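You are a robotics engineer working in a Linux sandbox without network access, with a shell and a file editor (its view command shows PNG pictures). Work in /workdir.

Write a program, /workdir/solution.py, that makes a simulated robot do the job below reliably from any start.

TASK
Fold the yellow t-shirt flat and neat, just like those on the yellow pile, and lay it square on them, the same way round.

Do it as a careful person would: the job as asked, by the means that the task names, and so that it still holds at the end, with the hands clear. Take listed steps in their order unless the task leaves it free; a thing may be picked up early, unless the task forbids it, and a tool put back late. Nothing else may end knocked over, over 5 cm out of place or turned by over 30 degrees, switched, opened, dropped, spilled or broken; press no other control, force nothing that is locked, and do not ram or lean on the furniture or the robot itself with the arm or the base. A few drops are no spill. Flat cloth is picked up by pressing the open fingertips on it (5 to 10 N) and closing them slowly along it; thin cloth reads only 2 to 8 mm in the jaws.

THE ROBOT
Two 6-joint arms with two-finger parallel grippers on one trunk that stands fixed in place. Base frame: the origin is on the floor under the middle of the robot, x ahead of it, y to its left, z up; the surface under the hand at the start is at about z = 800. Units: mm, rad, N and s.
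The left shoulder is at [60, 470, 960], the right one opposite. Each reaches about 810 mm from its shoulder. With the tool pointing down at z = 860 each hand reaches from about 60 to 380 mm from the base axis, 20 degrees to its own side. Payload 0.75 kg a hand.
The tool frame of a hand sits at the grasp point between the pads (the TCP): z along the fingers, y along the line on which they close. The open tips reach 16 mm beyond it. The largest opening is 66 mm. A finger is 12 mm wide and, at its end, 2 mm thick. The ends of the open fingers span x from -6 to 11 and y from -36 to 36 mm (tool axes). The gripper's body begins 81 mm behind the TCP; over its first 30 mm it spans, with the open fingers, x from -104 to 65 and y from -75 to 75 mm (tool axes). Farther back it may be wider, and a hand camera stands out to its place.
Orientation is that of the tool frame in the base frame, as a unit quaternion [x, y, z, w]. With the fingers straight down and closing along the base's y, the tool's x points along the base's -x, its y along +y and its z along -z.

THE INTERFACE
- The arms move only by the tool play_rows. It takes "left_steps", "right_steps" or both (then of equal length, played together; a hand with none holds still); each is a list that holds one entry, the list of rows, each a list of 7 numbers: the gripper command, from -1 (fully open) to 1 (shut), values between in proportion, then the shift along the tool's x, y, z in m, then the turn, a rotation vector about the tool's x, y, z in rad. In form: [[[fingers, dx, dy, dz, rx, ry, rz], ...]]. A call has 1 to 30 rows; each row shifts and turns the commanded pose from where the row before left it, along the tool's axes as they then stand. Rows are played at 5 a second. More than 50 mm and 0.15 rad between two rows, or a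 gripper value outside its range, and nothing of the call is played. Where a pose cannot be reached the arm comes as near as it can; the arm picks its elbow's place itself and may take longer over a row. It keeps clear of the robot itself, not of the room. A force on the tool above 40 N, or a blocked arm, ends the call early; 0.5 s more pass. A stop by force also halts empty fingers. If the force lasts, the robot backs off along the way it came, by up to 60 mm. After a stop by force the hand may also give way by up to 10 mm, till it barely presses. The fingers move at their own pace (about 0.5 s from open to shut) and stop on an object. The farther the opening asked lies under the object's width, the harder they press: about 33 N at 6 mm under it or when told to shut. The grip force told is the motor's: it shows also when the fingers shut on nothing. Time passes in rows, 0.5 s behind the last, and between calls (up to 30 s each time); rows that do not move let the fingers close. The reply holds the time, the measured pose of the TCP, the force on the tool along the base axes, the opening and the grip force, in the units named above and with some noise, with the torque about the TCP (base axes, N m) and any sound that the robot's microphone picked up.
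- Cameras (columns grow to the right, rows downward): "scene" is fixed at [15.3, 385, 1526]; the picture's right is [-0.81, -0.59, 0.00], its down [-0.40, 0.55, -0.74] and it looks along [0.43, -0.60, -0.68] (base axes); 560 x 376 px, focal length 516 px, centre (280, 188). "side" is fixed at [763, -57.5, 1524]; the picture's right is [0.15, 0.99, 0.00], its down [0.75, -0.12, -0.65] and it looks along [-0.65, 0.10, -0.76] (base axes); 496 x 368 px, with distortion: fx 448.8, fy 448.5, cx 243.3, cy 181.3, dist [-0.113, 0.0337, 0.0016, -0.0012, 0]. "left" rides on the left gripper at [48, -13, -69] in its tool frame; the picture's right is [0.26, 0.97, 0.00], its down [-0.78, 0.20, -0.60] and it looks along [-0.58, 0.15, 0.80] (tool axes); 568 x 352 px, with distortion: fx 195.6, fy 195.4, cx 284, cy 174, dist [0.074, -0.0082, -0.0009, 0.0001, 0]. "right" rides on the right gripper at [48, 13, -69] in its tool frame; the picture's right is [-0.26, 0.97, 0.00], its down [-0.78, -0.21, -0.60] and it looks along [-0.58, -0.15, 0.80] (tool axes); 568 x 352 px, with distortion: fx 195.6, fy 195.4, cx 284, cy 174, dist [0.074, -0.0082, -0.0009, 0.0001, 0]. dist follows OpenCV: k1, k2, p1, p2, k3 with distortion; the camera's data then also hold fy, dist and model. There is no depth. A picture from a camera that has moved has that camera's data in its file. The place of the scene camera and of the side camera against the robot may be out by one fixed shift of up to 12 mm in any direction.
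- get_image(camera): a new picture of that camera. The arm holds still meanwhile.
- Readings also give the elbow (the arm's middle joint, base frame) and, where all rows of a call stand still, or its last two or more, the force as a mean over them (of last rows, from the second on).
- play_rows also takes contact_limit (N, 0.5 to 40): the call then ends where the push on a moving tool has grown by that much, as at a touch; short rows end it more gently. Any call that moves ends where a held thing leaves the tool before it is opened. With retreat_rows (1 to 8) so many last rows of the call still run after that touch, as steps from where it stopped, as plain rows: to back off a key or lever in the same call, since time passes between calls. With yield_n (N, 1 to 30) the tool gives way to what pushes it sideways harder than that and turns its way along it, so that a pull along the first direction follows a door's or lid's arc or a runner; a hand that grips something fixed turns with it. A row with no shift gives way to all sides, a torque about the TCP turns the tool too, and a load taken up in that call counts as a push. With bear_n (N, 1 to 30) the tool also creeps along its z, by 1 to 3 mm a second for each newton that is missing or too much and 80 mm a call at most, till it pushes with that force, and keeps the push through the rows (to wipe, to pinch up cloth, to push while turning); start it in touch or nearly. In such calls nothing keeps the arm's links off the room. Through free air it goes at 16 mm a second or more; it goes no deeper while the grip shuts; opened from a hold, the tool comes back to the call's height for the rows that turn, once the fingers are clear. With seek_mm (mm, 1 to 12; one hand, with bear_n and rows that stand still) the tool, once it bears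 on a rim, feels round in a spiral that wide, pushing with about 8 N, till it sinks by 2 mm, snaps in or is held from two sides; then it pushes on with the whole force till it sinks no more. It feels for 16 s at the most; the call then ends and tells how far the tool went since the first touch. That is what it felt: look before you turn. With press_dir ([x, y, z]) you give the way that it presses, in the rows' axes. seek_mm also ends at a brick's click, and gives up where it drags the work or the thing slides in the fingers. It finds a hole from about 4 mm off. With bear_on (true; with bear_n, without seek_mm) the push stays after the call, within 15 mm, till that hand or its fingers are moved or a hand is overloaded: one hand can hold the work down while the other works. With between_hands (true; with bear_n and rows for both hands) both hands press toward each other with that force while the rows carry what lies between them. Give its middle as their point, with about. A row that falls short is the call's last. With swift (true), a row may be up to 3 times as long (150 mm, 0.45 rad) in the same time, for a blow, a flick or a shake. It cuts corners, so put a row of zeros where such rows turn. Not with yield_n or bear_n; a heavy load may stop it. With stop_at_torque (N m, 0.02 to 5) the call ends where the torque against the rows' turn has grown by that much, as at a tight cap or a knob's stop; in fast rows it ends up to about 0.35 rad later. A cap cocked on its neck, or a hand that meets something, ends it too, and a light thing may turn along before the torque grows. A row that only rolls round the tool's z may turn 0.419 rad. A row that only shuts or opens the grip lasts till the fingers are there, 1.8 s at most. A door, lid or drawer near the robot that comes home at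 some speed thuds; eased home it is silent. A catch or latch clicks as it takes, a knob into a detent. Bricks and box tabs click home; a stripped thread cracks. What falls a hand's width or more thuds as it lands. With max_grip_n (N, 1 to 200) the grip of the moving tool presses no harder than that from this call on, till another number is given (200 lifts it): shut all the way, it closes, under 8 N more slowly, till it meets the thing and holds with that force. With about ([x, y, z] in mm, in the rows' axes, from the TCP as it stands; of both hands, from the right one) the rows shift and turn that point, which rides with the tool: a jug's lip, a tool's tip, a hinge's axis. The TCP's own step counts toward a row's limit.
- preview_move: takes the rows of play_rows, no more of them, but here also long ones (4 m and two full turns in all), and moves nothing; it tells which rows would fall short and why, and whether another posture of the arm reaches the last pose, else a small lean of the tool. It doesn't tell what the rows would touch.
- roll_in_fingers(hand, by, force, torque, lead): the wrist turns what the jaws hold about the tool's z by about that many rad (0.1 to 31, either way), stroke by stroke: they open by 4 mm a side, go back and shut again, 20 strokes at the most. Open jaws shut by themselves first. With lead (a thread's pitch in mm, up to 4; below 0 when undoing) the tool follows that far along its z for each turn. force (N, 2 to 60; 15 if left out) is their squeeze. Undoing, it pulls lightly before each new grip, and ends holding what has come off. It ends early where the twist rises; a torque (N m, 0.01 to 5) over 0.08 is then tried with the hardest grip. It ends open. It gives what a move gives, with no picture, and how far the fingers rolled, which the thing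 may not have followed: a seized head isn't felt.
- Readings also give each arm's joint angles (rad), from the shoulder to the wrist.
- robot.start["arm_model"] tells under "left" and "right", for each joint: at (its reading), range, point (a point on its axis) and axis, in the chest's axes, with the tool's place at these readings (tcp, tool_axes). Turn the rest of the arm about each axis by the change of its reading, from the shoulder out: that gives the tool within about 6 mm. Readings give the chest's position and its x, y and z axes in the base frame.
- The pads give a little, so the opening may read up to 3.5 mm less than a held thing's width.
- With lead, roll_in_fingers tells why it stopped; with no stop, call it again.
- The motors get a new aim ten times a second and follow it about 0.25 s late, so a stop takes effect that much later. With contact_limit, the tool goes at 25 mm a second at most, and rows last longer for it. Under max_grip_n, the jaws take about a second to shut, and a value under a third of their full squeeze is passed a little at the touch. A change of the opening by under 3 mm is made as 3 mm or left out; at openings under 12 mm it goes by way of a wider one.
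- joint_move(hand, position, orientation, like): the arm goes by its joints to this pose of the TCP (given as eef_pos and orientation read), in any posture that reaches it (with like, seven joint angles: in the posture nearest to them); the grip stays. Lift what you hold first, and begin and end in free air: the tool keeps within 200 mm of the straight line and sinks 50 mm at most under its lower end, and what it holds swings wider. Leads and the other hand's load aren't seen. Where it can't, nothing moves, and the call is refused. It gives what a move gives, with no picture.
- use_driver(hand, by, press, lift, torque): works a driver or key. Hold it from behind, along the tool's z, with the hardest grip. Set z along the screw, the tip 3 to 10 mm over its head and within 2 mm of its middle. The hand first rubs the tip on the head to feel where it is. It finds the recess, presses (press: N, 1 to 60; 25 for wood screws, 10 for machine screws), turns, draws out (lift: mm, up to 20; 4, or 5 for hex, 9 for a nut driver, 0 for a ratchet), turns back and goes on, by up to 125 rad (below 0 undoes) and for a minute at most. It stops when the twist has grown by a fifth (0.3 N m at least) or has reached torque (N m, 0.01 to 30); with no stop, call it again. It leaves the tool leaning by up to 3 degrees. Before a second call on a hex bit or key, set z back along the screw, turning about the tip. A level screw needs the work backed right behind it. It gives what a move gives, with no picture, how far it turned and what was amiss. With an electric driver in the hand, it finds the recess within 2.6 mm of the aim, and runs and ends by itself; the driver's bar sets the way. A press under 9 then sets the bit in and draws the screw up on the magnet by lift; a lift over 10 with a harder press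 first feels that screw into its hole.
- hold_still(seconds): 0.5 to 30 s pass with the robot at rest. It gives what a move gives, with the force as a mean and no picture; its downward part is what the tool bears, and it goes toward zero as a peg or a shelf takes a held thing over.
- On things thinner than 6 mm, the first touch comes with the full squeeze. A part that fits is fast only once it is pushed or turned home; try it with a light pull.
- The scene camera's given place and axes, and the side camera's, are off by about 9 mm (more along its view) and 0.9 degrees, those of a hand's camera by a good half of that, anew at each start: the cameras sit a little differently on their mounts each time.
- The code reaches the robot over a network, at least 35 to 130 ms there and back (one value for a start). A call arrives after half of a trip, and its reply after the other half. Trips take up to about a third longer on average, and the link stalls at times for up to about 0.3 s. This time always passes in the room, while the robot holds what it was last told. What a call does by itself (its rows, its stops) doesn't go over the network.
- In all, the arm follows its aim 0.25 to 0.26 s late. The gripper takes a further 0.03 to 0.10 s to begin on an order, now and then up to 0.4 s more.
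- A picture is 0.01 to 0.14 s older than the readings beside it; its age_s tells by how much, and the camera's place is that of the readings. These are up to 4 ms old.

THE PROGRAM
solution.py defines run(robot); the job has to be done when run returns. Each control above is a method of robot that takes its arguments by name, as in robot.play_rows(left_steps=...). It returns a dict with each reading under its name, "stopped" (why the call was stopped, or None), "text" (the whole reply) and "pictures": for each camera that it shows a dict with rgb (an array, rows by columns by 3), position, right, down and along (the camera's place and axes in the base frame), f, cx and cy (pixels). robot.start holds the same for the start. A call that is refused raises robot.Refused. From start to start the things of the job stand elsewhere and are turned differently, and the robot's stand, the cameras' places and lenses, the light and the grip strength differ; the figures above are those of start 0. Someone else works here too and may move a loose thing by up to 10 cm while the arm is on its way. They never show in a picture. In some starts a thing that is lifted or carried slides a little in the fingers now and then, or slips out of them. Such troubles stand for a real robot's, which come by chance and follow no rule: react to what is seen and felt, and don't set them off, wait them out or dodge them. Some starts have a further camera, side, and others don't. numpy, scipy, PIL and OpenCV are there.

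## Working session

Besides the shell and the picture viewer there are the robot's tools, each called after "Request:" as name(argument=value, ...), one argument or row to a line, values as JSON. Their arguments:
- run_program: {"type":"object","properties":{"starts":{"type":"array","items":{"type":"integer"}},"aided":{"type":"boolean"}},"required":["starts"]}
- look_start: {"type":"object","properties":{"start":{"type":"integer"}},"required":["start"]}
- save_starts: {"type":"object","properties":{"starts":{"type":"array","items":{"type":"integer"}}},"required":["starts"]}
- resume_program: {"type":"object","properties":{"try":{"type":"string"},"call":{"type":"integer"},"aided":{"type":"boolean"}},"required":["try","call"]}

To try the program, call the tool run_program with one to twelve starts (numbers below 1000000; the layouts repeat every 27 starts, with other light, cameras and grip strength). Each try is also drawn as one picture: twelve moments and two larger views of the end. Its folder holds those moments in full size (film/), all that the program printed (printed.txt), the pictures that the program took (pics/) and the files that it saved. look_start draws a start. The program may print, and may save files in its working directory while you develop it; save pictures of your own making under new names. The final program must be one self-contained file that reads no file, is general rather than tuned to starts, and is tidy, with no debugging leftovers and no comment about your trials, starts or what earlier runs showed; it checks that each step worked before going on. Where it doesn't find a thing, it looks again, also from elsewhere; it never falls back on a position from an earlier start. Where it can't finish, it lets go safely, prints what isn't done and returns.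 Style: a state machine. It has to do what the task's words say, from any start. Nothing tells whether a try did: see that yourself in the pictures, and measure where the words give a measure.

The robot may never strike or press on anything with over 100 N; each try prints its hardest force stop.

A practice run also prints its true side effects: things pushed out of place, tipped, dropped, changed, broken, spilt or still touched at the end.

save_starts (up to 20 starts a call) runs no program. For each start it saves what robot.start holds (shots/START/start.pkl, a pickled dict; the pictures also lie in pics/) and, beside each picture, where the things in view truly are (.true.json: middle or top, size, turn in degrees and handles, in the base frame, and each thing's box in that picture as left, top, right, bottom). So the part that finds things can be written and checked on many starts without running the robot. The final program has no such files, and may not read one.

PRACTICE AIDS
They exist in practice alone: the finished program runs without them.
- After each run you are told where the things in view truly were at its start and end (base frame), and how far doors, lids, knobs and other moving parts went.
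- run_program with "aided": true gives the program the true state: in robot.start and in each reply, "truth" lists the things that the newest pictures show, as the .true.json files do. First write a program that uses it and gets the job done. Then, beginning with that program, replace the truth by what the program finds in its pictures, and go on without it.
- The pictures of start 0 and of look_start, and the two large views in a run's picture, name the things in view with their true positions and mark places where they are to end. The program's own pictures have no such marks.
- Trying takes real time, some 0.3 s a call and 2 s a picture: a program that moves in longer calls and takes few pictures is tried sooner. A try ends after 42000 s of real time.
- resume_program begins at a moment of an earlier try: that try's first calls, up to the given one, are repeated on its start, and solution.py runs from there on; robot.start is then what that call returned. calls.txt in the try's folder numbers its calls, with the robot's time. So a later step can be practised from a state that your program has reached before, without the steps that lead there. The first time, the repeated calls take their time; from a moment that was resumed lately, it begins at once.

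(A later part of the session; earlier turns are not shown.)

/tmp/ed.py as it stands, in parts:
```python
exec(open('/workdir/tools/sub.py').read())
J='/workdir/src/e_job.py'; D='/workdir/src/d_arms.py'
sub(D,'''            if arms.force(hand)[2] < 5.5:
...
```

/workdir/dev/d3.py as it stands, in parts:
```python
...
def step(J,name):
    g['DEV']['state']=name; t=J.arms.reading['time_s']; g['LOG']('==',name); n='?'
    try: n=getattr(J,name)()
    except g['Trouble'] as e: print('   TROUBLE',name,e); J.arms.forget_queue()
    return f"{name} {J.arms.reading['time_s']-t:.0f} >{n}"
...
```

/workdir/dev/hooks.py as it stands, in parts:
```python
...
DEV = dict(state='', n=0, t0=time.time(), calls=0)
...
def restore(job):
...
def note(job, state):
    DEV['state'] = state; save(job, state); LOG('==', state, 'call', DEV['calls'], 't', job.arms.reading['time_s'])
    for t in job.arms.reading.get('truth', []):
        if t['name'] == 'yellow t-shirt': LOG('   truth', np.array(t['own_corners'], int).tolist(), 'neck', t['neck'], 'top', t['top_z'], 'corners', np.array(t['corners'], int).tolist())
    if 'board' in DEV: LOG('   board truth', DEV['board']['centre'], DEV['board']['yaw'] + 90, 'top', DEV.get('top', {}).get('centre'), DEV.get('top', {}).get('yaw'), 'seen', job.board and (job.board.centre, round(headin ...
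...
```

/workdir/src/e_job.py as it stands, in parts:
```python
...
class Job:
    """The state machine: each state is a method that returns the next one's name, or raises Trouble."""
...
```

```bash
cd /workdir; cat src/d_arms.py
```

```text
# ---------------------------------------------------------------- moving

OPEN, SHUT = 66.0, 0.0
FINGERTIP = 16.0
FAST, STEADY, SLOW = 480.0, 240.0, 130.0
HAND_BALLS = np.array([(0, 50, -96, 33), (0, -50, -96, 33), (-85, 0, -110, 32), (48, 0, -69, 25),
                       (0, 0, -150, 40), (0, 0, -200, 45), (0, 0, -30, 30)], float)
CLEARANCE = 36.0


class Trouble(Exception):
    """A step did not work."""


class Pose(NamedTuple):
    """Where the fingertips truly are, how the tool is turned and leans, and the opening."""
    x: float
    y: float
    z: float
    yaw: float = 0.0
    lean_x: float = 0.0
    lean_y: float = 0.0
    grip: float = OPEN

    @classmethod
    def of(cls, tcp, axes, grip):
        lean = unit(axes[:2, 2]) * np.degrees(np.arccos(np.clip(-axes[2, 2], -1, 1)))
        upright = turn([-lean[1], lean[0], 0.0]) @ axes
        return cls(*(tcp + FINGERTIP * axes[:, 2]), heading(-upright[:, 0]), *lean, grip)

    @property
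    def place(self):
        return np.array([self.x, self.y])

    @property
    def lean(self):
        return np.array([self.lean_x, self.lean_y])

    @property
    def frame(self):
        axes = tool_axes(self.yaw, np.linalg.norm(self.lean), heading(self.lean))
        return np.array(self[:3]) - FINGERTIP * axes[:, 2], axes

    def at(self, place, z, **changes):
        return self._replace(x=place[0], y=place[1], z=z, **changes)

    def moved(self, shift=(0.0, 0.0), rise=0.0, **changes):
        return self.at(self.place + shift, self.z + rise, **changes)

    def leaning(self, lean):
        return self._replace(lean_x=lean[0], lean_y=lean[1])


def outward(hand, place):
    return unit(np.asarray(place)[:2] - SHOULDER[hand][:2])


def reaches(hand, pose):
    return joint_margin(hand, *pose.frame) > 0.08


def comfortable(hand, place, yaw):
    """The nearest yaw that the wrist allows at a place."""
    waist = heading(outward(hand, place))
    return waist + np.clip(wrap(yaw - waist), -140, 140)


def within_reach(hand, pose):
    """The pose, leaning away from the shoulder as far as it has to; at the arm's full length it may fall a little short."""
    way = outward(hand, pose.place)
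    for short in np.arange(0.0, 25.0, 4.0):
        for extra in np.arange(0.0, 112.0, 2.0):
            trial = pose.moved(-way * short).leaning(pose.lean + way * extra)
            if reaches(hand, trial):
                return trial
    raise Trouble(f'the {hand} hand cannot reach {np.round(pose[:3])}')


def bulk(hand, pose):
    """Balls (x, y, z, radius) that fill a hand and its forearm."""
    place, axes = pose.frame
    elbow, wrist = joint_lines(hand, place, axes)[1][2:4]
    middles = np.vstack([place + HAND_BALLS[:, :3] @ axes.T, np.linspace(wrist, elbow, 6)[1:5]])
    return np.column_stack([middles, np.append(HAND_BALLS[:, 3], [32.0] * 4)])


def gap_between(first, second):
    first, second = first[..., :, None, :], second[..., None, :, :]
    return (np.linalg.norm((first - second)[..., :3], axis=-1) - (first + second)[..., 3]).min((-1, -2))


def feasible(poses, moving):
    """The poses, with the moving hands leaning so that they reach them and keep clear of each other."""
    poses = {hand: within_reach(hand, poses[hand]) if hand in moving else poses[hand] for hand in HANDS}
    balls = {hand: bulk(hand, poses[hand]) for hand in HANDS}
    gap = gap_between(*balls.values())
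    while gap < CLEARANCE:
        best = (gap + 0.5,)
        for hand in moving:
            inward = heading(poses[OTHER[hand]].place - poses[hand].place)
            for angle in (-50, 0, 50):
                pose = poses[hand].leaning(poses[hand].lean + 4 * direction(inward + angle))
                trial = bulk(hand, pose)
                if reaches(hand, pose) and (trial[:4, 2] - trial[:4, 3]).min() > TABLE + 5:
                    best = max(best, (gap_between(trial, balls[OTHER[hand]]), hand, pose, trial), key=lambda option: option[0])
        if len(best) == 1:
            break
        gap, hand, poses[hand], balls[hand] = best
    return poses


def between(start, end, share):
    moving = [hand for hand in HANDS if start[hand] != end[hand]]
    return feasible({**start, **{hand: Pose(*(np.array(start[hand]) * (1 - share) + np.array(end[hand]) * share))
                                 for hand in moving}}, moving)


def placed(hand, x, y, z, yaw=0.0, lean=0.0, grip=OPEN):
    return Pose(x, y, z, yaw, *(outward(hand, (x, y)) * lean), grip)


def mirrored(x, y, z, yaw=0.0, lean=0.0, grip=OPEN):
    """Poses for both hands; y and yaw are the left one's."""
    return {hand: placed(hand, x, SIDE[hand] * y, z, SIDE[hand] * yaw, lean, grip) for hand in HANDS}


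class Arms:
    """Queues straight moves between poses and plays them as rows."""

    def __init__(self, robot):
        self.robot, self.reading = robot, dict(robot.start)
        self.calibration = Calibration()
        self.queue = []
        self.sense = {hand: np.zeros(6) for hand in HANDS}
        self.start_from_reading({hand: self.opening(hand) for hand in HANDS})

    def measured(self, hand):
        return (np.array(self.reading[hand + '_eef_pos'], float),
                Rotation.from_quat(self.reading[hand + '_orientation']).as_matrix())

    def actual(self, hand):
        return Pose.of(*self.calibration.true_pose(hand, *self.measured(hand)), self.opening(hand))

    def opening(self, hand):
        return float(self.reading[hand + '_opening'])

    def force(self, hand):
        return np.array(self.reading[hand + '_wrist_force'], float)

    def start_from_reading(self, grips):
        self.aim = {hand: self.measured(hand) for hand in HANDS}
        self.joints = dict.fromkeys(HANDS)
        self.goal = {}
        for hand in HANDS:
            pose = self.actual(hand)
            waist = heading(outward(hand, pose.place))
            self.goal[hand] = pose._replace(yaw=waist + wrap(pose.yaw - waist), grip=grips[hand])
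        self.reached = self.goal

    def forget_queue(self):
        self.queue, self.goal = [], self.reached

    def to(self, poses, speed=STEADY, rows=1):
        start = self.goal
        end = feasible({**start, **poses}, poses)
        for hand in poses:
            change = np.subtract(end[hand], start[hand])
            length = max(np.linalg.norm(change[:3]), 5.8 * np.linalg.norm(change[3:6]))
            rows = max(rows, int(np.ceil(5 * length / speed - 1e-6)))
        self.queue += [between(start, end, share) for share in np.arange(1, rows + 1) / rows]
        self.goal = end
        return self

    def shift(self, hands, shift=(0.0, 0.0), rise=0.0, speed=STEADY, rows=1, **changes):
        return self.to({hand: self.goal[hand].moved(shift, rise, **changes) for hand in hands}, speed, rows)

    def wait(self, rows=1):
        return self.to({}, rows=rows)

    def play(self, pressing=False):
        """Plays the queue; after a stop without a push on the hands it goes on at half the speed."""
        queue, self.queue = self.queue, []
        stops = 0
        while queue:
            rows, queue = queue[:28], queue[28:]
            stop = self.play_rows(rows, pressing)
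            if not stop:
                continue
            stops += 1
            self.aim = {hand: self.measured(hand) for hand in HANDS}
            if stops > 2 or max(np.linalg.norm(self.force(hand)) for hand in HANDS) > 26 or 'force' in stop:
                self.start_from_reading({hand: SHUT if self.opening(hand) < 20 else self.opening(hand) for hand in HANDS})
                raise Trouble(stop)
            here = {hand: np.array(self.actual(hand)) for hand in HANDS}
            gaps = [sum(np.linalg.norm((row[hand] - here[hand])[[0, 1, 2, 6]]) for hand in HANDS) for row in rows]
            rest = rows[int(np.argmin(gaps)):]
            for hand in HANDS:
                if self.reading[hand + '_joint angles'][3] < CRANK + 0.03:
                    self.bend_elbow(hand, rest[0][hand])
            queue = [rest[0]] + [row for pair in zip(rest, rest[1:]) for row in (between(*pair, 0.5), pair[1])] + queue

    def bend_elbow(self, hand, pose):
        """Brings an arm whose elbow has gone past straight back to its usual posture."""
        place, axes = self.calibration.motor_pose(hand, *within_reach(hand, pose.moved(rise=15.0)).frame)
        joints = joint_angles(hand, place, axes) * (-SIDE[hand], 1, 1, -SIDE[hand], 1, -SIDE[hand])
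        try:
            self.reading.update(self.robot.joint_move(hand=hand, position=place.tolist(), like=np.insert(joints, 2, 0.0).tolist(),
                                                      orientation=Rotation.from_matrix(axes).as_quat().tolist()))
        except self.robot.Refused as refusal:
            print(f'the {hand} elbow stays straight: {refusal}')
        self.aim[hand] = self.measured(hand)

    def command(self, hand, pose, pressing):
        """What to tell the motors: each joint leads by its friction, and the shoulder by its sag too."""
        frame = self.calibration.motor_pose(hand, *pose.frame)
        joints = joint_angles(hand, *frame)
        if pressing:
            self.sense[hand][1:3] = np.minimum(self.sense[hand][1:3] + 1, 1)
        elif joints is not None and self.joints[hand] is not None:
            self.sense[hand] = np.clip(self.sense[hand] + np.degrees(joints - self.joints[hand]) / 0.3, -1, 1)
        self.joints[hand] = joints
        lines = joint_lines(hand, *frame)
        load = np.linalg.norm((lines[1][3] - lines[1][0])[:2]) / (UPPER_ARM + FOREARM)
        lead = self.sense[hand] * (0.1, 1.35 * load, 0.35, 0.0, 0.2, 0.0) - (0.0, 2.0 * load - 0.7, 0.0, 0.0, 0.3, 0.0)
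        place, rotation = displaced(lines, lead, frame[0])
        return place, rotation @ frame[1]

    def play_rows(self, queue, pressing):
        steps, aim = {hand: [] for hand in HANDS}, dict(self.aim)
        for row in queue:
            for hand in HANDS:
                place, axes = aim[hand]
                new_place, new_axes = self.command(hand, row[hand], pressing)
                shift = axes.T @ (new_place - place) / 1000
                rotation = Rotation.from_matrix(axes.T @ new_axes).as_rotvec()
                shift *= min(1.0, 0.148 / (np.linalg.norm(shift) + 1e-9))
                rotation *= min(1.0, 0.44 / (np.linalg.norm(rotation) + 1e-9))
                steps[hand].append([float(np.clip(1 - 2 * row[hand].grip / OPEN, -1, 1)), *shift.tolist(), *rotation.tolist()])
                aim[hand] = place + axes @ shift * 1000, axes @ Rotation.from_rotvec(rotation).as_matrix()
        rows = np.array(steps['left'] + steps['right'])
        swift = np.linalg.norm(rows[:, 1:4], axis=1).max() > 0.0497 or np.linalg.norm(rows[:, 4:], axis=1).max() > 0.149
        try:
            reply = self.robot.play_rows(left_steps=[steps['left']], right_steps=[steps['right']], swift=bool(swift))
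        except self.robot.Refused as refusal:
            raise Trouble(f'a move was refused: {refusal}')
        self.reading.update(reply)
        self.aim, self.reached = aim, queue[-1]
        if reply['stopped']:
            return reply['stopped']
        if max(np.linalg.norm(self.measured(hand)[0] - aim[hand][0]) for hand in HANDS) > 55:
            return 'a move fell short'
        for hand in HANDS:
            self.trim(hand)
        return None

    def trim(self, hand):
        """Takes up an offset of the command that shows while the hand is free in the air."""
        (place, axes), wanted = self.measured(hand), self.calibration.motor_pose(hand, *self.reached[hand].frame)
        shift, rotation = place - wanted[0], axes @ wanted[1].T
        free = self.reached[hand].z > TABLE + 100 and np.linalg.norm(self.force(hand)) < 13
        if free and (np.linalg.norm(shift) > 22 or Rotation.from_matrix(rotation).magnitude() > 0.15):
            self.aim[hand] = self.aim[hand][0] + shift, rotation @ self.aim[hand][1]

    def view(self, hand):
        reply = self.robot.get_image(camera=hand)
        self.reading.update(reply)
        return self.calibration.correct(View(hand, reply['pictures'][hand], *self.measured(hand)))

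    def views(self, poses):
        self.to(poses, FAST).wait(2).play()
        return [self.view(hand) for hand in poses]


# ---------------------------------------------------------------- handling cloth

PRESS = 8.0
CAUGHT, HELD = 1.5, 0.6


class Grasp(NamedTuple):
    """Where one fingertip comes down on the cloth, and in which direction and how far off the other one does.

    A thick rim curls up as the inner fingertip presses; with a tilt (open, shut), the outer one gets under it.
    """
    spot: np.ndarray
    way: np.ndarray
    yaw_near: float = 0.0
    span: float = 50.0
    askew: tuple = (-40, 40)
    tilt: tuple = (0.0, 0.0)
    meet: float = 15.0
    floor: float = TABLE


def straddling(pose, way):
    """The pose shifted so that the inner fingertip is at its place and the outer one at its height."""
    edge, jaw, _ = pose.frame[1].T
    corner = edge * (2.5 - 8.5 * np.clip(edge[2] / 0.15, -1, 1))
    half = jaw * np.sign(jaw[:2] @ way) * pose.grip / 2
    return pose.moved(half[:2] - corner[:2], -corner[2] - half[2])


def pinch_options(hand, grasp):
    """Open and shut poses on the bench, each with a cost that grows as it leans or is askew to the rim."""
    options = []
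    for askew in range(grasp.askew[0], grasp.askew[1] + 1, 10):
        way = direction(heading(grasp.way) + askew)
        across = left_of(way) * (1.0 if left_of(way) @ outward(hand, grasp.spot) > 0 else -1.0)
        yaw = grasp.yaw_near + wrap(heading(way) - 90 - grasp.yaw_near, 180)
        twist = yaw - heading(outward(hand, grasp.spot))
        yaw -= 180 * np.sign(twist) * (abs(twist) > 150)
        for lean in range(0, 43, 6):
            wide = straddling(Pose(*grasp.spot, grasp.floor, yaw, *(across * lean - way * grasp.tilt[0]), grasp.span), way)
            shut = straddling(Pose(*(grasp.spot + way * grasp.meet), grasp.floor, yaw,
                                   *(across * lean - way * grasp.tilt[1]), SHUT), way)
            if all(reaches(hand, pose) for pose in (wide.moved(rise=-PRESS), wide.moved(rise=25.0), shut)):
                options.append((lean + 1.2 * abs(askew), wide, shut))
    return options


def pinch_poses(arms, grasps):
    """The cheapest open and shut poses in which the hands keep clear of each other."""
    options = [pinch_options(hand, grasps[hand]) if hand in grasps else [(0, arms.goal[hand], None)] for hand in HANDS]
    if not all(options):
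        raise Trouble('the cloth is out of reach')
    left, right = (np.array([bulk(hand, wide) for _, wide, _ in own]) for hand, own in zip(HANDS, options))
    cost = np.add.outer(*([option[0] for option in own] for own in options))
    cost = cost + 10 * np.maximum(CLEARANCE + 4 - gap_between(left[:, None], right[None]), 0)
    best = np.unravel_index(np.argmin(cost), cost.shape)
    return {hand: own[index][1:] for hand, own, index in zip(HANDS, options, best) if hand in grasps}


def pinch(arms, grasps, hover=45.0):
    """Presses the open fingertips down across the rims and closes them slowly, sweeping inward.

    A hand that stays empty tries again a little deeper. Returns the spots that the hands hold.
    """
    spots = {}
    for attempt in range(3):
        plans = pinch_poses(arms, grasps)
        if attempt:
            arms.shift(grasps, rise=40.0, grip=30.0)
        else:
            arms.to({hand: wide.moved(rise=hover + 40) for hand, (wide, _) in plans.items()}, FAST)
        arms.to({hand: wide.moved(rise=hover) for hand, (wide, _) in plans.items()}).play()
        depths = dict.fromkeys(plans, PRESS)

        def pressed(which):
            return {hand: plan[which].moved(-outward(hand, plan[which].place) * 0.4 * depths[hand], -depths[hand])
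                    for hand, plan in plans.items()}

        arms.to(pressed(0), SLOW).play(pressing=True)
        for hand in plans:
            if arms.force(hand)[2] < 5.5:
                depths[hand] += min((8.0 - arms.force(hand)[2]) / 0.7, 10.0)
        arms.to(pressed(0)).to(pressed(1), rows=5 + 3 * any(grasp.tilt[1] for grasp in grasps.values())).wait().play(pressing=True)
        spots.update({hand: grasp.spot for hand, grasp in grasps.items()})
        grasps = {hand: grasp._replace(spot=grasp.spot - grasp.way * 7, span=min(grasp.span + 10, OPEN))
                  for hand, grasp in grasps.items() if arms.opening(hand) < CAUGHT}
        if not grasps:
            return spots
    raise Trouble('the fingers catch no cloth')


def check_hold(arms, hands):
    for hand in hands:
        if arms.opening(hand) < HELD:
            raise Trouble(f'the {hand} hand holds no cloth')


def let_go(arms, away, opening=45.0):
    """Opens the hands and draws them up and off the cloth, each in its direction."""
    arms.shift(away, rise=1.0, grip=opening).wait()
    arms.to({hand: arms.goal[hand].moved(way * 25, 35) for hand, way in away.items()}, SLOW + 60)
    arms.shift(away, rise=60.0, speed=FAST, grip=OPEN)
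    return arms


def release_flap(arms, way, opening=30.0):
    """Opens a little and draws the hands up and along the flap, so that its end falls flat."""
    arms.shift(HANDS, way * 0.4 * opening, grip=opening).wait()
    arms.shift(HANDS, way * 18, 28.0, SLOW)
    arms.shift(HANDS, rise=60.0, speed=FAST)
    return arms


def folded_over(pose, way):
    """The yaw that a hand needs once the rim that it holds is folded over along a direction."""
    return pose.yaw - 2 * wrap(pose.yaw + 90 - heading(way), 180)


# ---------------------------------------------------------------- sliding the board

RUN_UP = 30.0
BOARD_SPREAD = (BOARD_LENGTH ** 2 + BOARD_WIDTH ** 2) / 14


class Push(NamedTuple):
    """A push on one of the board's edges; the board travels along an arc, at a slant to that edge, and turns by a twist.

    The fields may be arrays that hold many pushes.
    """
    x: float
    y: float
    angle: float
    edge: float
    twist: float
    slant: float
    travel: float

    def way(self, share=1.0):
        return direction(self.angle + self.edge + self.slant + share * self.twist / 2)

    def board(self, share=1.0):
        return np.array([*((self.x, self.y) + self.way(share) * share * self.travel), self.angle + share * self.twist])

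    def facing(self, share):
        return direction(self.angle + self.edge + share * self.twist)

    def fingers(self, share, gap):
        """Where the middle between the fingertips is, a gap behind the edge."""
        depth = np.where(self.edge % 180, BOARD_WIDTH, BOARD_LENGTH) / 2
        aside = depth * np.tan(np.radians(self.slant)) + BOARD_SPREAD * np.radians(self.twist) / self.travel
        return self.board(share)[:2] - self.facing(share) * (depth + gap) - left_of(self.facing(share)) * aside

    def on_bench(self):
        """The x of the nearer and of the farther fingertip as they come down."""
        half = np.abs(self.facing(0.0)[1]) * OPEN / 2
        return self.fingers(0.0, RUN_UP)[0] - half, self.fingers(0.0, RUN_UP)[0] + half


def extents(states):
    """How far boards (x, y, heading) reach ahead, to the left and to the right."""
    x, y, angle = np.atleast_2d(states).T
    cos, sin = np.abs(direction(angle))
    half = (BOARD_LENGTH * sin + BOARD_WIDTH * cos) / 2
    return np.column_stack([x + (BOARD_LENGTH * cos + BOARD_WIDTH * sin) / 2, y + half, half - y])


def plan_push(board, goal, slack, edge, leftmost):
    """The first of up to three pushes that bring the board within a slack of a goal (x, y, heading), or None if it is there."""
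    def off(states):
        miss = (states - goal) / slack
        return np.maximum(np.hypot(miss[:, 0], miss[:, 1]), np.abs(miss[:, 2]))

    states, costs, firsts = np.array([[*board.centre, heading(board.along)]]), np.zeros(1), None
    if off(states)[0] < 1:
        return None
    room = np.maximum(extents(states), extents(goal))[0] + (40.0, 5.0, 30.0)
    room[1] = max(room[1], leftmost)
    plans = []
    for _ in range(3):
        row, *choices = (choice.ravel() for choice in np.meshgrid(
            np.arange(len(states)), (0, 90, 180, 270), np.arange(-28.0, 29.0, 4.0), (-6.0, 0.0, 6.0), (1, 45, 90, 140, 200, 270, 350)))
        push = Push(*states[row].T, *choices)
        direct = np.maximum(((goal[:2] - states[row, :2]) * push.way().T).sum(1), 10.0)
        push = push._replace(travel=np.where(push.travel > 1, push.travel, direct))
        ends, stretch = push.board().T, np.linalg.norm(push.fingers(0.0, RUN_UP).T - SHOULDER['right'][:2], axis=1)
        cost = costs[row] + 0.5 + push.travel / 250 + np.abs(push.twist) / 80 + np.abs(push.slant) / 60 + np.maximum(stretch - 640, 0) / 100
        keep = np.flatnonzero((push.on_bench()[1] > edge + 20) & (ends[:, 0] > edge + 35) & (np.abs(ends[:, 2]) < 38)
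                              & (stretch > 315) & (stretch < 735) & (push.travel > 3.2 * np.abs(push.twist)) & (extents(ends) < room).all(1))
        if not len(keep):
            break
        total = (cost + np.maximum(off(ends), 0.3) + 2 * np.maximum(off(ends) - 0.7, 0))[keep]
        keep = keep[np.argsort(total)[:600]]
        states, costs, firsts = ends[keep], cost[keep], np.column_stack(push)[keep] if firsts is None else firsts[row[keep]]
        plans.append((total.min(), Push(*firsts[0])))
    if not plans:
        raise Trouble('the board cannot be pushed')
    return min(plans)[1]


def push_board(arms, push, edge):
    """Pushes with the right hand's open fingertips, which glide on the bench; one that starts off the bench is held higher.

    The farther the arm reaches, the softer it is and the deeper it has to aim.
    """
    tilt = 3.0 * (push.on_bench()[0] < edge + 20) * np.sign(push.facing(0.0)[1])
    yaw = wrap(push.angle + push.edge, 180)

    def at(share, gap, rise=0.0):
        place, facing = push.fingers(share, gap), push.facing(share)
        z = TABLE + rise + np.interp(np.linalg.norm(place - SHOULDER['right'][:2]), (300.0, 520.0), (2.5, -4.0))
        poses = [Pose(*place, z, yaw + share * push.twist, *(facing * lean + left_of(facing) * tilt)) for lean in range(4, -50, -3)]
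        return {'right': next((pose for pose in poses if reaches('right', pose)), poses[0])}

    arms.to(at(0, RUN_UP, 130), FAST).to(at(0, RUN_UP, 30)).to(at(0, RUN_UP), SLOW).play()
    ease = np.clip((arms.force('right')[2] - 14) / 3, 0.0, 4.0)
    arms.to(at(0, RUN_UP, ease)).to(at(0, 0, ease), SLOW / 2)
    for share in np.linspace(0, 1, int(push.travel / 75) + 2)[1:]:
        arms.to(at(share, -2, ease * (1 - share)), SLOW)
    arms.to(at(1, RUN_UP, 12), SLOW).to(at(1, RUN_UP, 130), FAST).play()
```

```bash
cd /workdir; sed -i "s#^J='/workdir/src/e_job.py'; D='/workdir/src/d_arms.py'#J='src/e_job.py'; D='src/d_arms.py'#" /tmp/ed.py; cp -r src /tmp/src_before_r8; python3 /tmp/ed.py && cat > dev/r8.py <<'E'
def run(robot):
    job = Job(robot)
    state = restore(job) or 'calibrate'
    DEV['peek'] = True
    while state not in ('done', 'put_back', 'clear_pile', 'recover', 'assess'):
        state = job.step(state)
    note(job, state)
E
export OMP_NUM_THREADS=1; tools/build.sh r8 && python3 tools/dry.py dev/d3.py | tail -30; cat src/a_geom.py | head -60
```

```text
built
270
   board [ 401. -199.    3.]
   board [ 500. -570.   15.]
['pick_up 12 >trail', 'trail 3 >take_tail', 'take_tail 11 >spread', 'spread 7 >assess', 'assess 2 >cross', 'assess 1 >cross', 'cross 5 >spread', 'spread 7 >assess', 'assess 2 >lay_flat', 'lay_flat 17 >assess', 'assess 4 >fold_near', 'fold_near 11 >check_strip', 'check_strip 4 >fold_half', 'fold_half 15 >check_pack', 'check_pack 4 >fetch_pile', 'fetch_pile 21 >stack', 'stack 27 >inspect', 'inspect 9 >clear_pile', 'clear_pile 21 >put_back', 'put_back 12 >assess'] 193.4
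320
   board [ 411. -556.   -3.]
   board [ 393. -207.   -3.]
   board [ 463. -468.   21.]
   board [ 487. -573.   -7.]
['pick_up 13 >trail', 'trail 3 >take_tail', 'take_tail 11 >spread', 'spread 7 >assess', 'assess 2 >cross', 'assess 1 >cross', 'cross 5 >spread', 'spread 7 >assess', 'assess 2 >lay_flat', 'lay_flat 17 >assess', 'assess 4 >fold_near', 'fold_near 11 >check_strip', 'check_strip 4 >fold_half', 'fold_half 15 >check_pack', 'check_pack 4 >fetch_pile', 'fetch_pile 28 >stack', 'stack 27 >inspect', 'inspect 9 >clear_pile', 'clear_pile 22 >put_back', 'put_back 20 >assess'] 209.8
370
   board [ 455. -570.    0.]
   board [ 420. -233.    0.]
   board [ 480. -574.    8.]
['pick_up 13 >trail', 'trail 3 >take_tail', 'take_tail 11 >spread', 'spread 7 >assess', 'assess 2 >cross', 'assess 1 >cross', 'cross 5 >spread', 'spread 7 >assess', 'assess 2 >lay_flat', 'lay_flat 16 >assess', 'assess 4 >fold_near', 'fold_near 11 >check_strip', 'check_strip 4 >fold_half', 'fold_half 14 >check_pack', 'check_pack 4 >fetch_pile', 'fetch_pile 27 >stack', 'stack 27 >inspect', 'inspect 9 >clear_pile', 'clear_pile 22 >put_back', 'put_back 12 >assess'] 200.0
"""Fold the yellow t-shirt and lay it on the yellow pile.

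Lengths are in mm, angles in degrees unless a name says otherwise; all places are in the base frame.
"""
from typing import NamedTuple

import cv2
import numpy as np
from scipy.spatial import cKDTree
from scipy.spatial.transform import Rotation

TABLE = 800.0
HANDS = ('left', 'right')
OTHER = {'left': 'right', 'right': 'left'}
SIDE = {'left': 1.0, 'right': -1.0}
SHOULDER = {'left': np.array([60.0, 470.0, 960.0]), 'right': np.array([60.0, -470.0, 960.0])}
UPPER_ARM, FOREARM, HAND, CRANK = 305.9, 300.0, 200.0, 0.196
JOINT_LOW = np.array([-3.0, -1.81, 0.42, -2.87, -1.8, -2.87])
JOINT_HIGH = np.array([3.0, 1.2, 3.05, 2.87, 2.17, 2.87])
UP = np.array([0.0, 0.0, 1.0])
AHEAD, LEFT = np.array([1.0, 0.0]), np.array([0.0, 1.0])


# ---------------------------------------------------------------- geometry

def unit(v):
    return np.asarray(v, float) / max(np.linalg.norm(v), 1e-9)


def heading(v):
    return float(np.degrees(np.arctan2(v[1], v[0])))


def direction(angle):
    return np.array([np.cos(np.radians(angle)), np.sin(np.radians(angle))])


def left_of(v):
    return np.array([-v[1], v[0]])


def wrap(angle, period=360.0):
    return (angle + period / 2) % period - period / 2


def turn(vector):
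    return Rotation.from_rotvec(np.radians(vector)).as_matrix()


def tool_axes(yaw, lean=0.0, toward=0.0):
    """Fingers down and closing along y, turned by yaw, then leaning their tips toward a heading."""
    x, y = direction(toward)
    return turn([y * lean, -x * lean, 0.0]) @ turn(UP * yaw) @ np.diag([-1.0, 1.0, -1.0])


def joint_angles(hand, place, axes):
    """Waist, shoulder, elbow, roll, pitch and turn (rad) for a tool pose; None if it is too far."""
    wrist = place - HAND * axes[:, 2] - SHOULDER[hand]
    waist, out = np.arctan2(wrist[1], wrist[0]), np.hypot(wrist[0], wrist[1])
    cosine = (wrist @ wrist - UPPER_ARM ** 2 - FOREARM ** 2) / (2 * UPPER_ARM * FOREARM)
```

```bash
cd /workdir; cat src/c_sight.py; ls runs/027_start86 | head -150
```

```text
# ---------------------------------------------------------------- seeing cloth

class Sight:
    """What some views show together on a level plane: yellow cloth, the ink of its print and bare ground."""

    def __init__(self, views, grid, height=TABLE + 4):
        self.grid = grid
        total, share, inked = np.zeros((3, *grid.shape), np.float32)
        self.bare = np.zeros(grid.shape, bool)
        for view in views:
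            yellow, ink, weight = self.classify(view, grid, height)
            total += weight
            share += weight * yellow
            inked += weight * ink
            self.bare |= (yellow < 0.15) & (weight > 0.1 * weight.max())
        self.seen = total > 0
        self.yellow = self.seen & (share > 0.5 * total) & ~self.bare
        self.ink = inked / (total + 1e-12)

    @staticmethod
    def classify(view, grid, height):
        """How yellow (0 to 1) each cell looks, how much darker than a fold's warm shade, and how sharply the view sees it."""
        smooth = cv2.GaussianBlur(view.rgb, (0, 0), 0.6)
        tone = np.log(smooth + 8)
        hue = (tone - np.log(290 - smooth)) @ (-1.5, 2.5, -1.0)
        light = cv2.GaussianBlur(view.rgb.max(-1), (0, 0), 1.0)
        dark = light < 0.45 * np.percentile(light, 85)
        fingers = morph(morph(dark, cv2.MORPH_OPEN, 3), cv2.MORPH_DILATE, 4)
        flat, seen = view.flatten(np.dstack([hue, tone @ (-1.0, 0.4, 0.27), fingers]), grid, height)
        seen &= flat[..., 2] < 0.01
        drop = view.position[2] - height
        distance = np.hypot(np.linalg.norm(grid.places - view.position[:2], axis=-1), drop)
        seen &= distance < 2.3 * drop
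        if seen.sum() < 500:
            return np.zeros((3, *grid.shape), np.float32)
        index = flat[..., 0]
        wood = np.percentile(index[seen], 20)
        wood = np.median(index[seen & (index < wood + 0.2)])
        coloured = seen & (index > wood + 0.3)
        if coloured.sum() < 200:
            return np.zeros(grid.shape), np.zeros(grid.shape), seen * (drop / distance ** 2) ** 2
        cloth = np.percentile(index[coloured], 30)
        yellow = np.clip((index - wood) / (cloth - wood), 0, 1)
        return yellow, flat[..., 1] - np.median(flat[..., 1][coloured]), seen * (drop / distance ** 2) ** 2

    def patches(self, least=4000.0, outside=None):
        """The patches of cloth larger than an area, the largest first; a rectangle may be left out."""
        mask = self.yellow if outside is None else self.yellow & (outside.beyond(self.grid.places) > 0)
        mask = morph(morph(mask, cv2.MORPH_CLOSE, 2), cv2.MORPH_OPEN, 2)
        outlines, _ = cv2.findContours(mask.astype(np.uint8), cv2.RETR_EXTERNAL, cv2.CHAIN_APPROX_NONE)
        found = [Patch(self, self.grid.place(o[:, 0])) for o in outlines if cv2.contourArea(o) * self.grid.step ** 2 > least]
        return sorted(found, key=lambda patch: -patch.area)


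class Box(NamedTuple):
    centre: np.ndarray
    along: np.ndarray
    length: float
    width: float

    def point(self, along=0.0, across=0.0):
        return self.centre + self.along * along + left_of(self.along) * across

    def local(self, places):
        return (places - self.centre) @ np.array([self.along, left_of(self.along)]).T

    def beyond(self, places):
        """How far places lie outside the rectangle."""
        return (np.abs(self.local(places)) - (self.length / 2, self.width / 2)).max(-1)


class Patch:
    """The outline of a piece of cloth."""

    def __init__(self, sight, outline):
        self.sight, self.grid, self.outline = sight, sight.grid, outline
        self.mask = self.grid.fill(outline)
        self.points = self.grid.places[self.mask]
        self.area = len(self.points) * self.grid.step ** 2
        self.centre = self.points.mean(0)
        rim = morph(self.mask, cv2.MORPH_DILATE, 2) & ~self.mask
        self.hidden = max(float((~sight.seen[part]).mean()) for part in (rim, self.mask))

    def tip(self, way, near=None, within=np.inf):
        """The point of the outline that lies farthest along a direction."""
        ring = resampled(self.outline, 2.0)
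        if near is not None:
            gap = np.linalg.norm(ring - near, axis=1)
            ring = ring[gap <= max(within, gap.min())]
        reach = ring @ way
        close = (reach > reach.max() - 3) & (np.linalg.norm(ring - ring[np.argmax(reach)], axis=1) < 20)
        return ring[close].mean(0)

    def profile(self, way, place, offsets):
        """How far the cloth reaches from a place along a direction, on lines so far to the left of it."""
        ahead, aside = np.array([way, left_of(way)]) @ (self.outline - place).T
        return np.array([ahead[np.abs(aside - offset) < 2.5].max(initial=0.0) for offset in offsets])

    def end(self, way, place):
        """Where the cloth ends along a direction, on the line through a place."""
        return place + way * self.profile(way, place, (-4.0, 0.0, 4.0)).max()

    def print_near(self, place, within):
        """The darkest spot of ink near a place, and how much it stands out from the cloth round it."""
        inner = (morph(self.mask, cv2.MORPH_ERODE, 4) & self.sight.seen).astype(np.float32)
        ink = np.clip(self.sight.ink, -0.1, 0.2) * inner
        spot, wide = (cv2.GaussianBlur(ink, (0, 0), s / self.grid.step) / (cv2.GaussianBlur(inner, (0, 0), s / self.grid.step) + 0.1)
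                      for s in (11.0, 40.0))
        near = np.linalg.norm(self.grid.places - place, axis=-1) < within
        _, strength, _, pixel = cv2.minMaxLoc((spot - wide) * near)
        return self.grid.place(pixel), strength

    def around(self, place, radius):
        return self.points[np.linalg.norm(self.points - place, axis=1) < radius]

    def box(self, way):
        """The smallest rectangle round the patch, its first axis being the one nearest to a direction."""
        angle = cv2.minAreaRect(self.outline.astype(np.float32))[2]
        along = direction(heading(way) + wrap(angle - heading(way), 90))
        axes = np.array([along, left_of(along)])
        low, high = (self.outline @ axes.T).min(0), (self.outline @ axes.T).max(0)
        return Box((low + high) / 2 @ axes, along, *(high - low))

    def flaps(self):
        """(end, outward direction, score) of the parts that stick out; those between two notches come first."""
        ring = resampled(self.outline, 3.0)
        hull = cv2.convexHull(ring.astype(np.float32))
        depth = np.array([cv2.pointPolygonTest(hull, point, True) for point in ring.tolist()])
        around = np.arange(1, 34)
        found = []
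        for i in np.flatnonzero(depth < 2.0):
            before, after = (i - around) % len(ring), (i + around) % len(ring)
            notches = np.array([before[np.argmax(depth[before] + around * 0.05)], after[np.argmax(depth[after] + around * 0.05)]])
            root, chord = ring[notches].mean(0), np.diff(ring[notches], axis=0)[0]
            way = unit([chord[1], -chord[0]])
            way *= np.sign(way @ (ring[i] - root) + 1e-9)
            part = ring[np.concatenate([before, after])]
            middle = part[np.argmin(np.abs((part - root) @ unit(chord)) + 1e3 * ((part - root) @ way < 0))]
            length = (middle - root) @ way
            found.append((middle, way, 3 * depth[notches].min() + 40 * length / (np.linalg.norm(chord) + 20)))
        flaps = []
        for flap in sorted(found, key=lambda flap: -flap[2]):
            if all(np.linalg.norm(flap[0] - other[0]) > 60 for other in flaps):
                flaps.append(flap)
        return flaps


def resampled(outline, step):
    """A closed outline, smoothed a little, with evenly spaced points."""
    ring = sum(np.roll(outline, shift, 0) for shift in range(-2, 3)) / 5
    ring = np.vstack([ring, ring[:1]])
    run = np.concatenate([[0.0], np.cumsum(np.linalg.norm(np.diff(ring, axis=0), axis=1))])
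    return np.column_stack([np.interp(np.arange(0, run[-1], step), run, column) for column in ring.T])


# One side of a flat t-shirt: along the seam from the hem, and outward from the seam.
BODY_WIDTH, BODY_LENGTH = 348.0, 482.0
PRINT = np.array([315.0, -BODY_WIDTH / 2])
ARMPIT, CUFF_LOW, CUFF_TOP, SHOULDER_END = np.array([(288.0, 0.0), (287.0, 36.0), (374.0, 86.0), (432.0, 0.0)])
SIDE_LINE = np.vstack([np.linspace((60.0, 0.0), ARMPIT, 14), np.linspace(ARMPIT, CUFF_LOW, 5),
                       np.linspace(CUFF_LOW, CUFF_TOP, 9), np.linspace(CUFF_TOP, SHOULDER_END, 9)])
HEM_LINE = np.vstack([np.linspace((180.0, 0.0), (0.0, 0.0), 10), np.linspace((0.0, 0.0), (0.0, -BODY_WIDTH), 17),
                      np.linspace((0.0, -BODY_WIDTH), (180.0, -BODY_WIDTH), 10)])
# The collar's end of the outline: from the middle of the neck sideways, and outward.
COLLAR_LINE = np.array([(0.0, 0.0), (37.0, 6.0), (56.0, 17.0), (74.0, 2.0), (90.0, -4.0)])


class Side(NamedTuple):
    """A side seam with its sleeve, as found in an outline."""
    origin: np.ndarray
    along: np.ndarray
    out: np.ndarray
    misfit: float

    def place(self, local):
        return self.origin + np.asarray(local) @ np.array([self.along, self.out])

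    def local(self, place):
        return (place - self.origin) @ np.array([self.along, self.out]).T

    def opposite(self):
        return self._replace(origin=self.place((0.0, -BODY_WIDTH)), out=-self.out)


def find_sides(patch, line, anchor):
    """Where a line of the shirt's pattern lies on the outline, the best fit first.

    The anchor is a distance from the hem at which the line has 180 mm of straight seam behind it.
    """
    ring = resampled(patch.outline, 3.0)
    tree = cKDTree(ring)
    turning = np.sign(cv2.contourArea(ring.astype(np.float32), True))
    guesses = []
    for i in range(0, len(ring), 2):
        for way in (1, -1):
            along = unit(ring[i] - ring[(i - 60 * way) % len(ring)])
            side = Side(ring[i] - along * anchor, along, -left_of(along) * way * turning, 0.0)
            guesses.append(side._replace(misfit=np.minimum(tree.query(side.place(line))[0], 30).mean()))
    fitted = []
    for side in sorted(guesses, key=lambda side: side.misfit)[:16]:
        for _ in range(12):
            points = side.place(line)
            gap, nearest = tree.query(points)
            weight = 1 / (1 + (gap / 8) ** 2)
            mine, theirs = (np.average(p, 0, weight) for p in (points, ring[nearest]))
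            m = ((points - mine) * weight[:, None]).T @ (ring[nearest] - theirs)
            spin = turn(UP * heading([m[0, 0] + m[1, 1], m[0, 1] - m[1, 0]]))[:2, :2]
            side = Side(theirs + spin @ (side.origin - mine), spin @ side.along, spin @ side.out, np.sqrt((gap ** 2).mean()))
        fitted.append(side)
    sides = []
    for side in sorted(fitted, key=lambda side: side.misfit):
        if all(np.linalg.norm(side.place(CUFF_TOP) - other.place(CUFF_TOP)) > 60 for other in sides):
            sides.append(side)
    return sides


def find_neck(patch, way, place):
    """The middle of the collar where the cloth ends beyond a place, and how far the outline is from a collar's."""
    sideways = np.arange(-84.0, 85.0, 3.0)
    collar = np.interp(np.abs(sideways), *COLLAR_LINE.T)
    fits = []
    for shift in np.arange(-45.0, 46.0, 3.0):
        rest = patch.profile(way, place, sideways + shift) - collar
        slope, level = np.polyfit(sideways, rest, 1)
        fits.append((np.std(rest - np.clip(slope, -0.15, 0.15) * sideways), shift, level))
    misfit, shift, level = min(fits)
    return place + way * level + left_of(way) * shift, misfit


# ---------------------------------------------------------------- seeing the bench and the pile's board

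BOARD_LENGTH, BOARD_WIDTH, BOARD_TOP = 310.0, 270.0, TABLE + 9


def find_board(views, grid):
    """The rectangle that has the board's grey-blue inside its rim and wood outside, and the share of the rim that shows so."""
    total, votes = np.zeros((2, *grid.shape), np.float32)
    for view in views:
        yellow, _, weight = Sight.classify(view, grid, BOARD_TOP)
        weight = weight * (yellow < 0.3)
        tone = np.log(cv2.GaussianBlur(view.rgb, (0, 0), 0.8) + 8)
        blue = view.flatten(tone[..., 2] - tone[..., 0], grid, BOARD_TOP)[0]
        if (weight > 0).sum() > 500:
            total += weight
            votes += weight * np.clip((blue - np.median(blue[weight > 0])) / 0.2 - 1, -1, 1)
    votes /= total + 1e-12
    stencil = Grid(-220, 222, -220, 222, grid.step)
    middle = stencil.places.mean((0, 1))
    best = (-np.inf,)
    for angle in np.arange(-45.0, 45.0, 1.5):
        along = direction(angle)
        depth = np.minimum(BOARD_LENGTH / 2 - np.abs((stencil.places - middle) @ along),
                           BOARD_WIDTH / 2 - np.abs((stencil.places - middle) @ left_of(along)))
        rim = (np.clip(depth / 2, -1, 1) * (np.abs(depth) < 12)).astype(np.float32)
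        _, score, _, pixel = cv2.minMaxLoc(cv2.filter2D(votes, -1, rim / np.abs(rim).sum(), borderType=cv2.BORDER_CONSTANT))
        best = max(best, (score, angle, pixel))
    return Box(grid.place(best[2]), direction(best[1]), BOARD_LENGTH, BOARD_WIDTH), best[0]


def find_edge(views):
    """The x of the bench's near edge: coming from the middle, the first place where the wood ends."""
    grid = Grid(150, 640, -260, 260, 2.0)
    wood = []
    for view in views:
        light, seen = view.flatten(view.rgb.sum(-1), grid)
        yellow, _, weight = Sight.classify(view, grid, TABLE)
        usable = seen & (yellow < 0.3)
        middle = usable & (weight > 0) & (grid.places[..., 0] > 420)
        if middle.sum() > 500:
            wood.append(np.where(usable, light / np.median(light[middle]), np.nan))
    level = np.ma.median(np.ma.masked_invalid(np.hstack(wood)), axis=1).filled(0)
    drop = np.maximum(level[:-4] - level[4:], 0) / (level[:-4] + 0.1) * (level[:-4] > 0.7)
    row = int(np.argmax(drop > 0.6 * drop.max()))
    row += int(np.argmax(drop[row:row + 6])) + 2
    return float(grid.places[row, 0, 0])
cal.pk
calls.txt
film
film.png
k029_trail_side.png
k031_take_tail_side.png
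k038_take_tail_side.png
k040_spread_side.png
k051_spread_side.png
k067_lay_flat_side.png
k069_lay_flat_side.png
k071_lay_flat_side.png
k073_lay_flat_side.png
k082_lay_flat_side.png
k084_lay_flat_side.png
k086_lay_flat_side.png
k088_lay_flat_side.png
k100_fold_near_side.png
k102_fold_near_side.png
k114_fold_half_side.png
k116_fold_half_side.png
k120_fold_half_side.png
k156_stack_side.png
k162_stack_side.png
k166_stack_side.png
k170_stack_side.png
k172_stack_side.png
log.txt
pics
printed.txt
s000_calibrate.pk
s018_pick_up.pk
s027_trail.pk
s029_take_tail.pk
s038_spread.pk
s043_assess.pk
s046_cross.pk
s049_spread.pk
s056_assess.pk
s062_lay_flat.pk
s074_assess.pk
s077_lay_flat.pk
s089_assess.pk
s095_fold_near.pk
s103_check_strip.pk
s109_fold_half.pk
s121_check_pack.pk
s127_fetch_pile.pk
s151_stack.pk
s173_inspect.pk
s179_clear_pile.pk
solution.py
v001_calibrate_left.pkl
v002_calibrate_right.pkl
v003_calibrate_left.pkl
v004_calibrate_right.pkl
v005_calibrate_left.pkl
v006_calibrate_right.pkl
v007_calibrate_left.pkl
v008_calibrate_right.pkl
v009_calibrate_left.pkl
v010_calibrate_right.pkl
v011_calibrate_left.pkl
v012_calibrate_right.pkl
v013_pick_up_right.pkl
v014_pick_up_right.pkl
v015_pick_up_right.pkl
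v016_take_tail_left.pkl
v017_take_tail_left.pkl
v018_assess_left.pkl
v019_assess_right.pkl
v020_assess_left.pkl
v021_assess_right.pkl
v022_assess_left.pkl
v023_assess_right.pkl
v024_assess_left.pkl
v025_assess_right.pkl
v026_assess_left.pkl
v027_assess_right.pkl
v028_assess_left.pkl
v029_assess_right.pkl
v030_check_strip_left.pkl
v031_check_strip_right.pkl
v032_check_strip_left.pkl
v033_check_strip_right.pkl
v034_fold_half_left.pkl
v035_fold_half_right.pkl
v036_check_pack_left.pkl
v037_check_pack_right.pkl
v038_check_pack_left.pkl
v039_check_pack_right.pkl
v040_fetch_pile_right.pkl
v041_fetch_pile_right.pkl
v042_fetch_pile_right.pkl
v043_fetch_pile_right.pkl
v044_fetch_pile_right.pkl
v045_fetch_pile_right.pkl
v046_fetch_pile_right.pkl
v047_fetch_pile_right.pkl
v048_stack_left.pkl
v049_stack_right.pkl
v050_stack_left.pkl
v051_stack_right.pkl
v052_stack_left.pkl
v053_stack_right.pkl
v054_inspect_right.pkl
v055_inspect_right.pkl
v056_inspect_right.pkl
```

Request:
resume_program(
  try="runs/027_start86",
  call=109,
  aided=true,
)

```text
start 86: the program ran to its end; ended at 162 s after 18 calls; force stops 0; side effects: none; picture: runs/028_start86/film.png
truly, at the start (base frame, mm): yellow t-shirt middle [454.0, -85.0, 832.0], its own corners (two of the hem, then the upper outer ends) [[442.0, -25.0, 801.0], [481.0, -82.0, 801.0], [429.0, -188.0, 804.0], [414.0, -107.0, 801.0]], the middle of its top edge [419.0, -94.0, 859.0], 18% lying open
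truly, at the end (base frame, mm): yellow t-shirt middle [425.0, 126.0, 813.0], its own corners (two of the hem, then the upper outer ends) [[379.0, 30.0, 823.0], [480.0, -21.0, 812.0], [375.0, 99.0, 805.0], [463.0, 120.0, 817.0]], the middle of its top edge [433.0, 17.0, 802.0], 27% lying open; unstapled canvas middle [420.0, 500.0, 810.0], turned 90.0 degrees
truly, parts that move: staple gun lever turns from 0 (shut) to 22 (open) degrees: -0 at the start, -0 to -0 on the way, -0 at the end; hair dryer switch turns from -12 (shut) to 12 (open) degrees: -12 at the start, -12 to -12 on the way, -12 at the end
restored /workdir/runs/027_start86/s109_fold_half.pk 1.0
157 fold_half | 161 check_pack |
```

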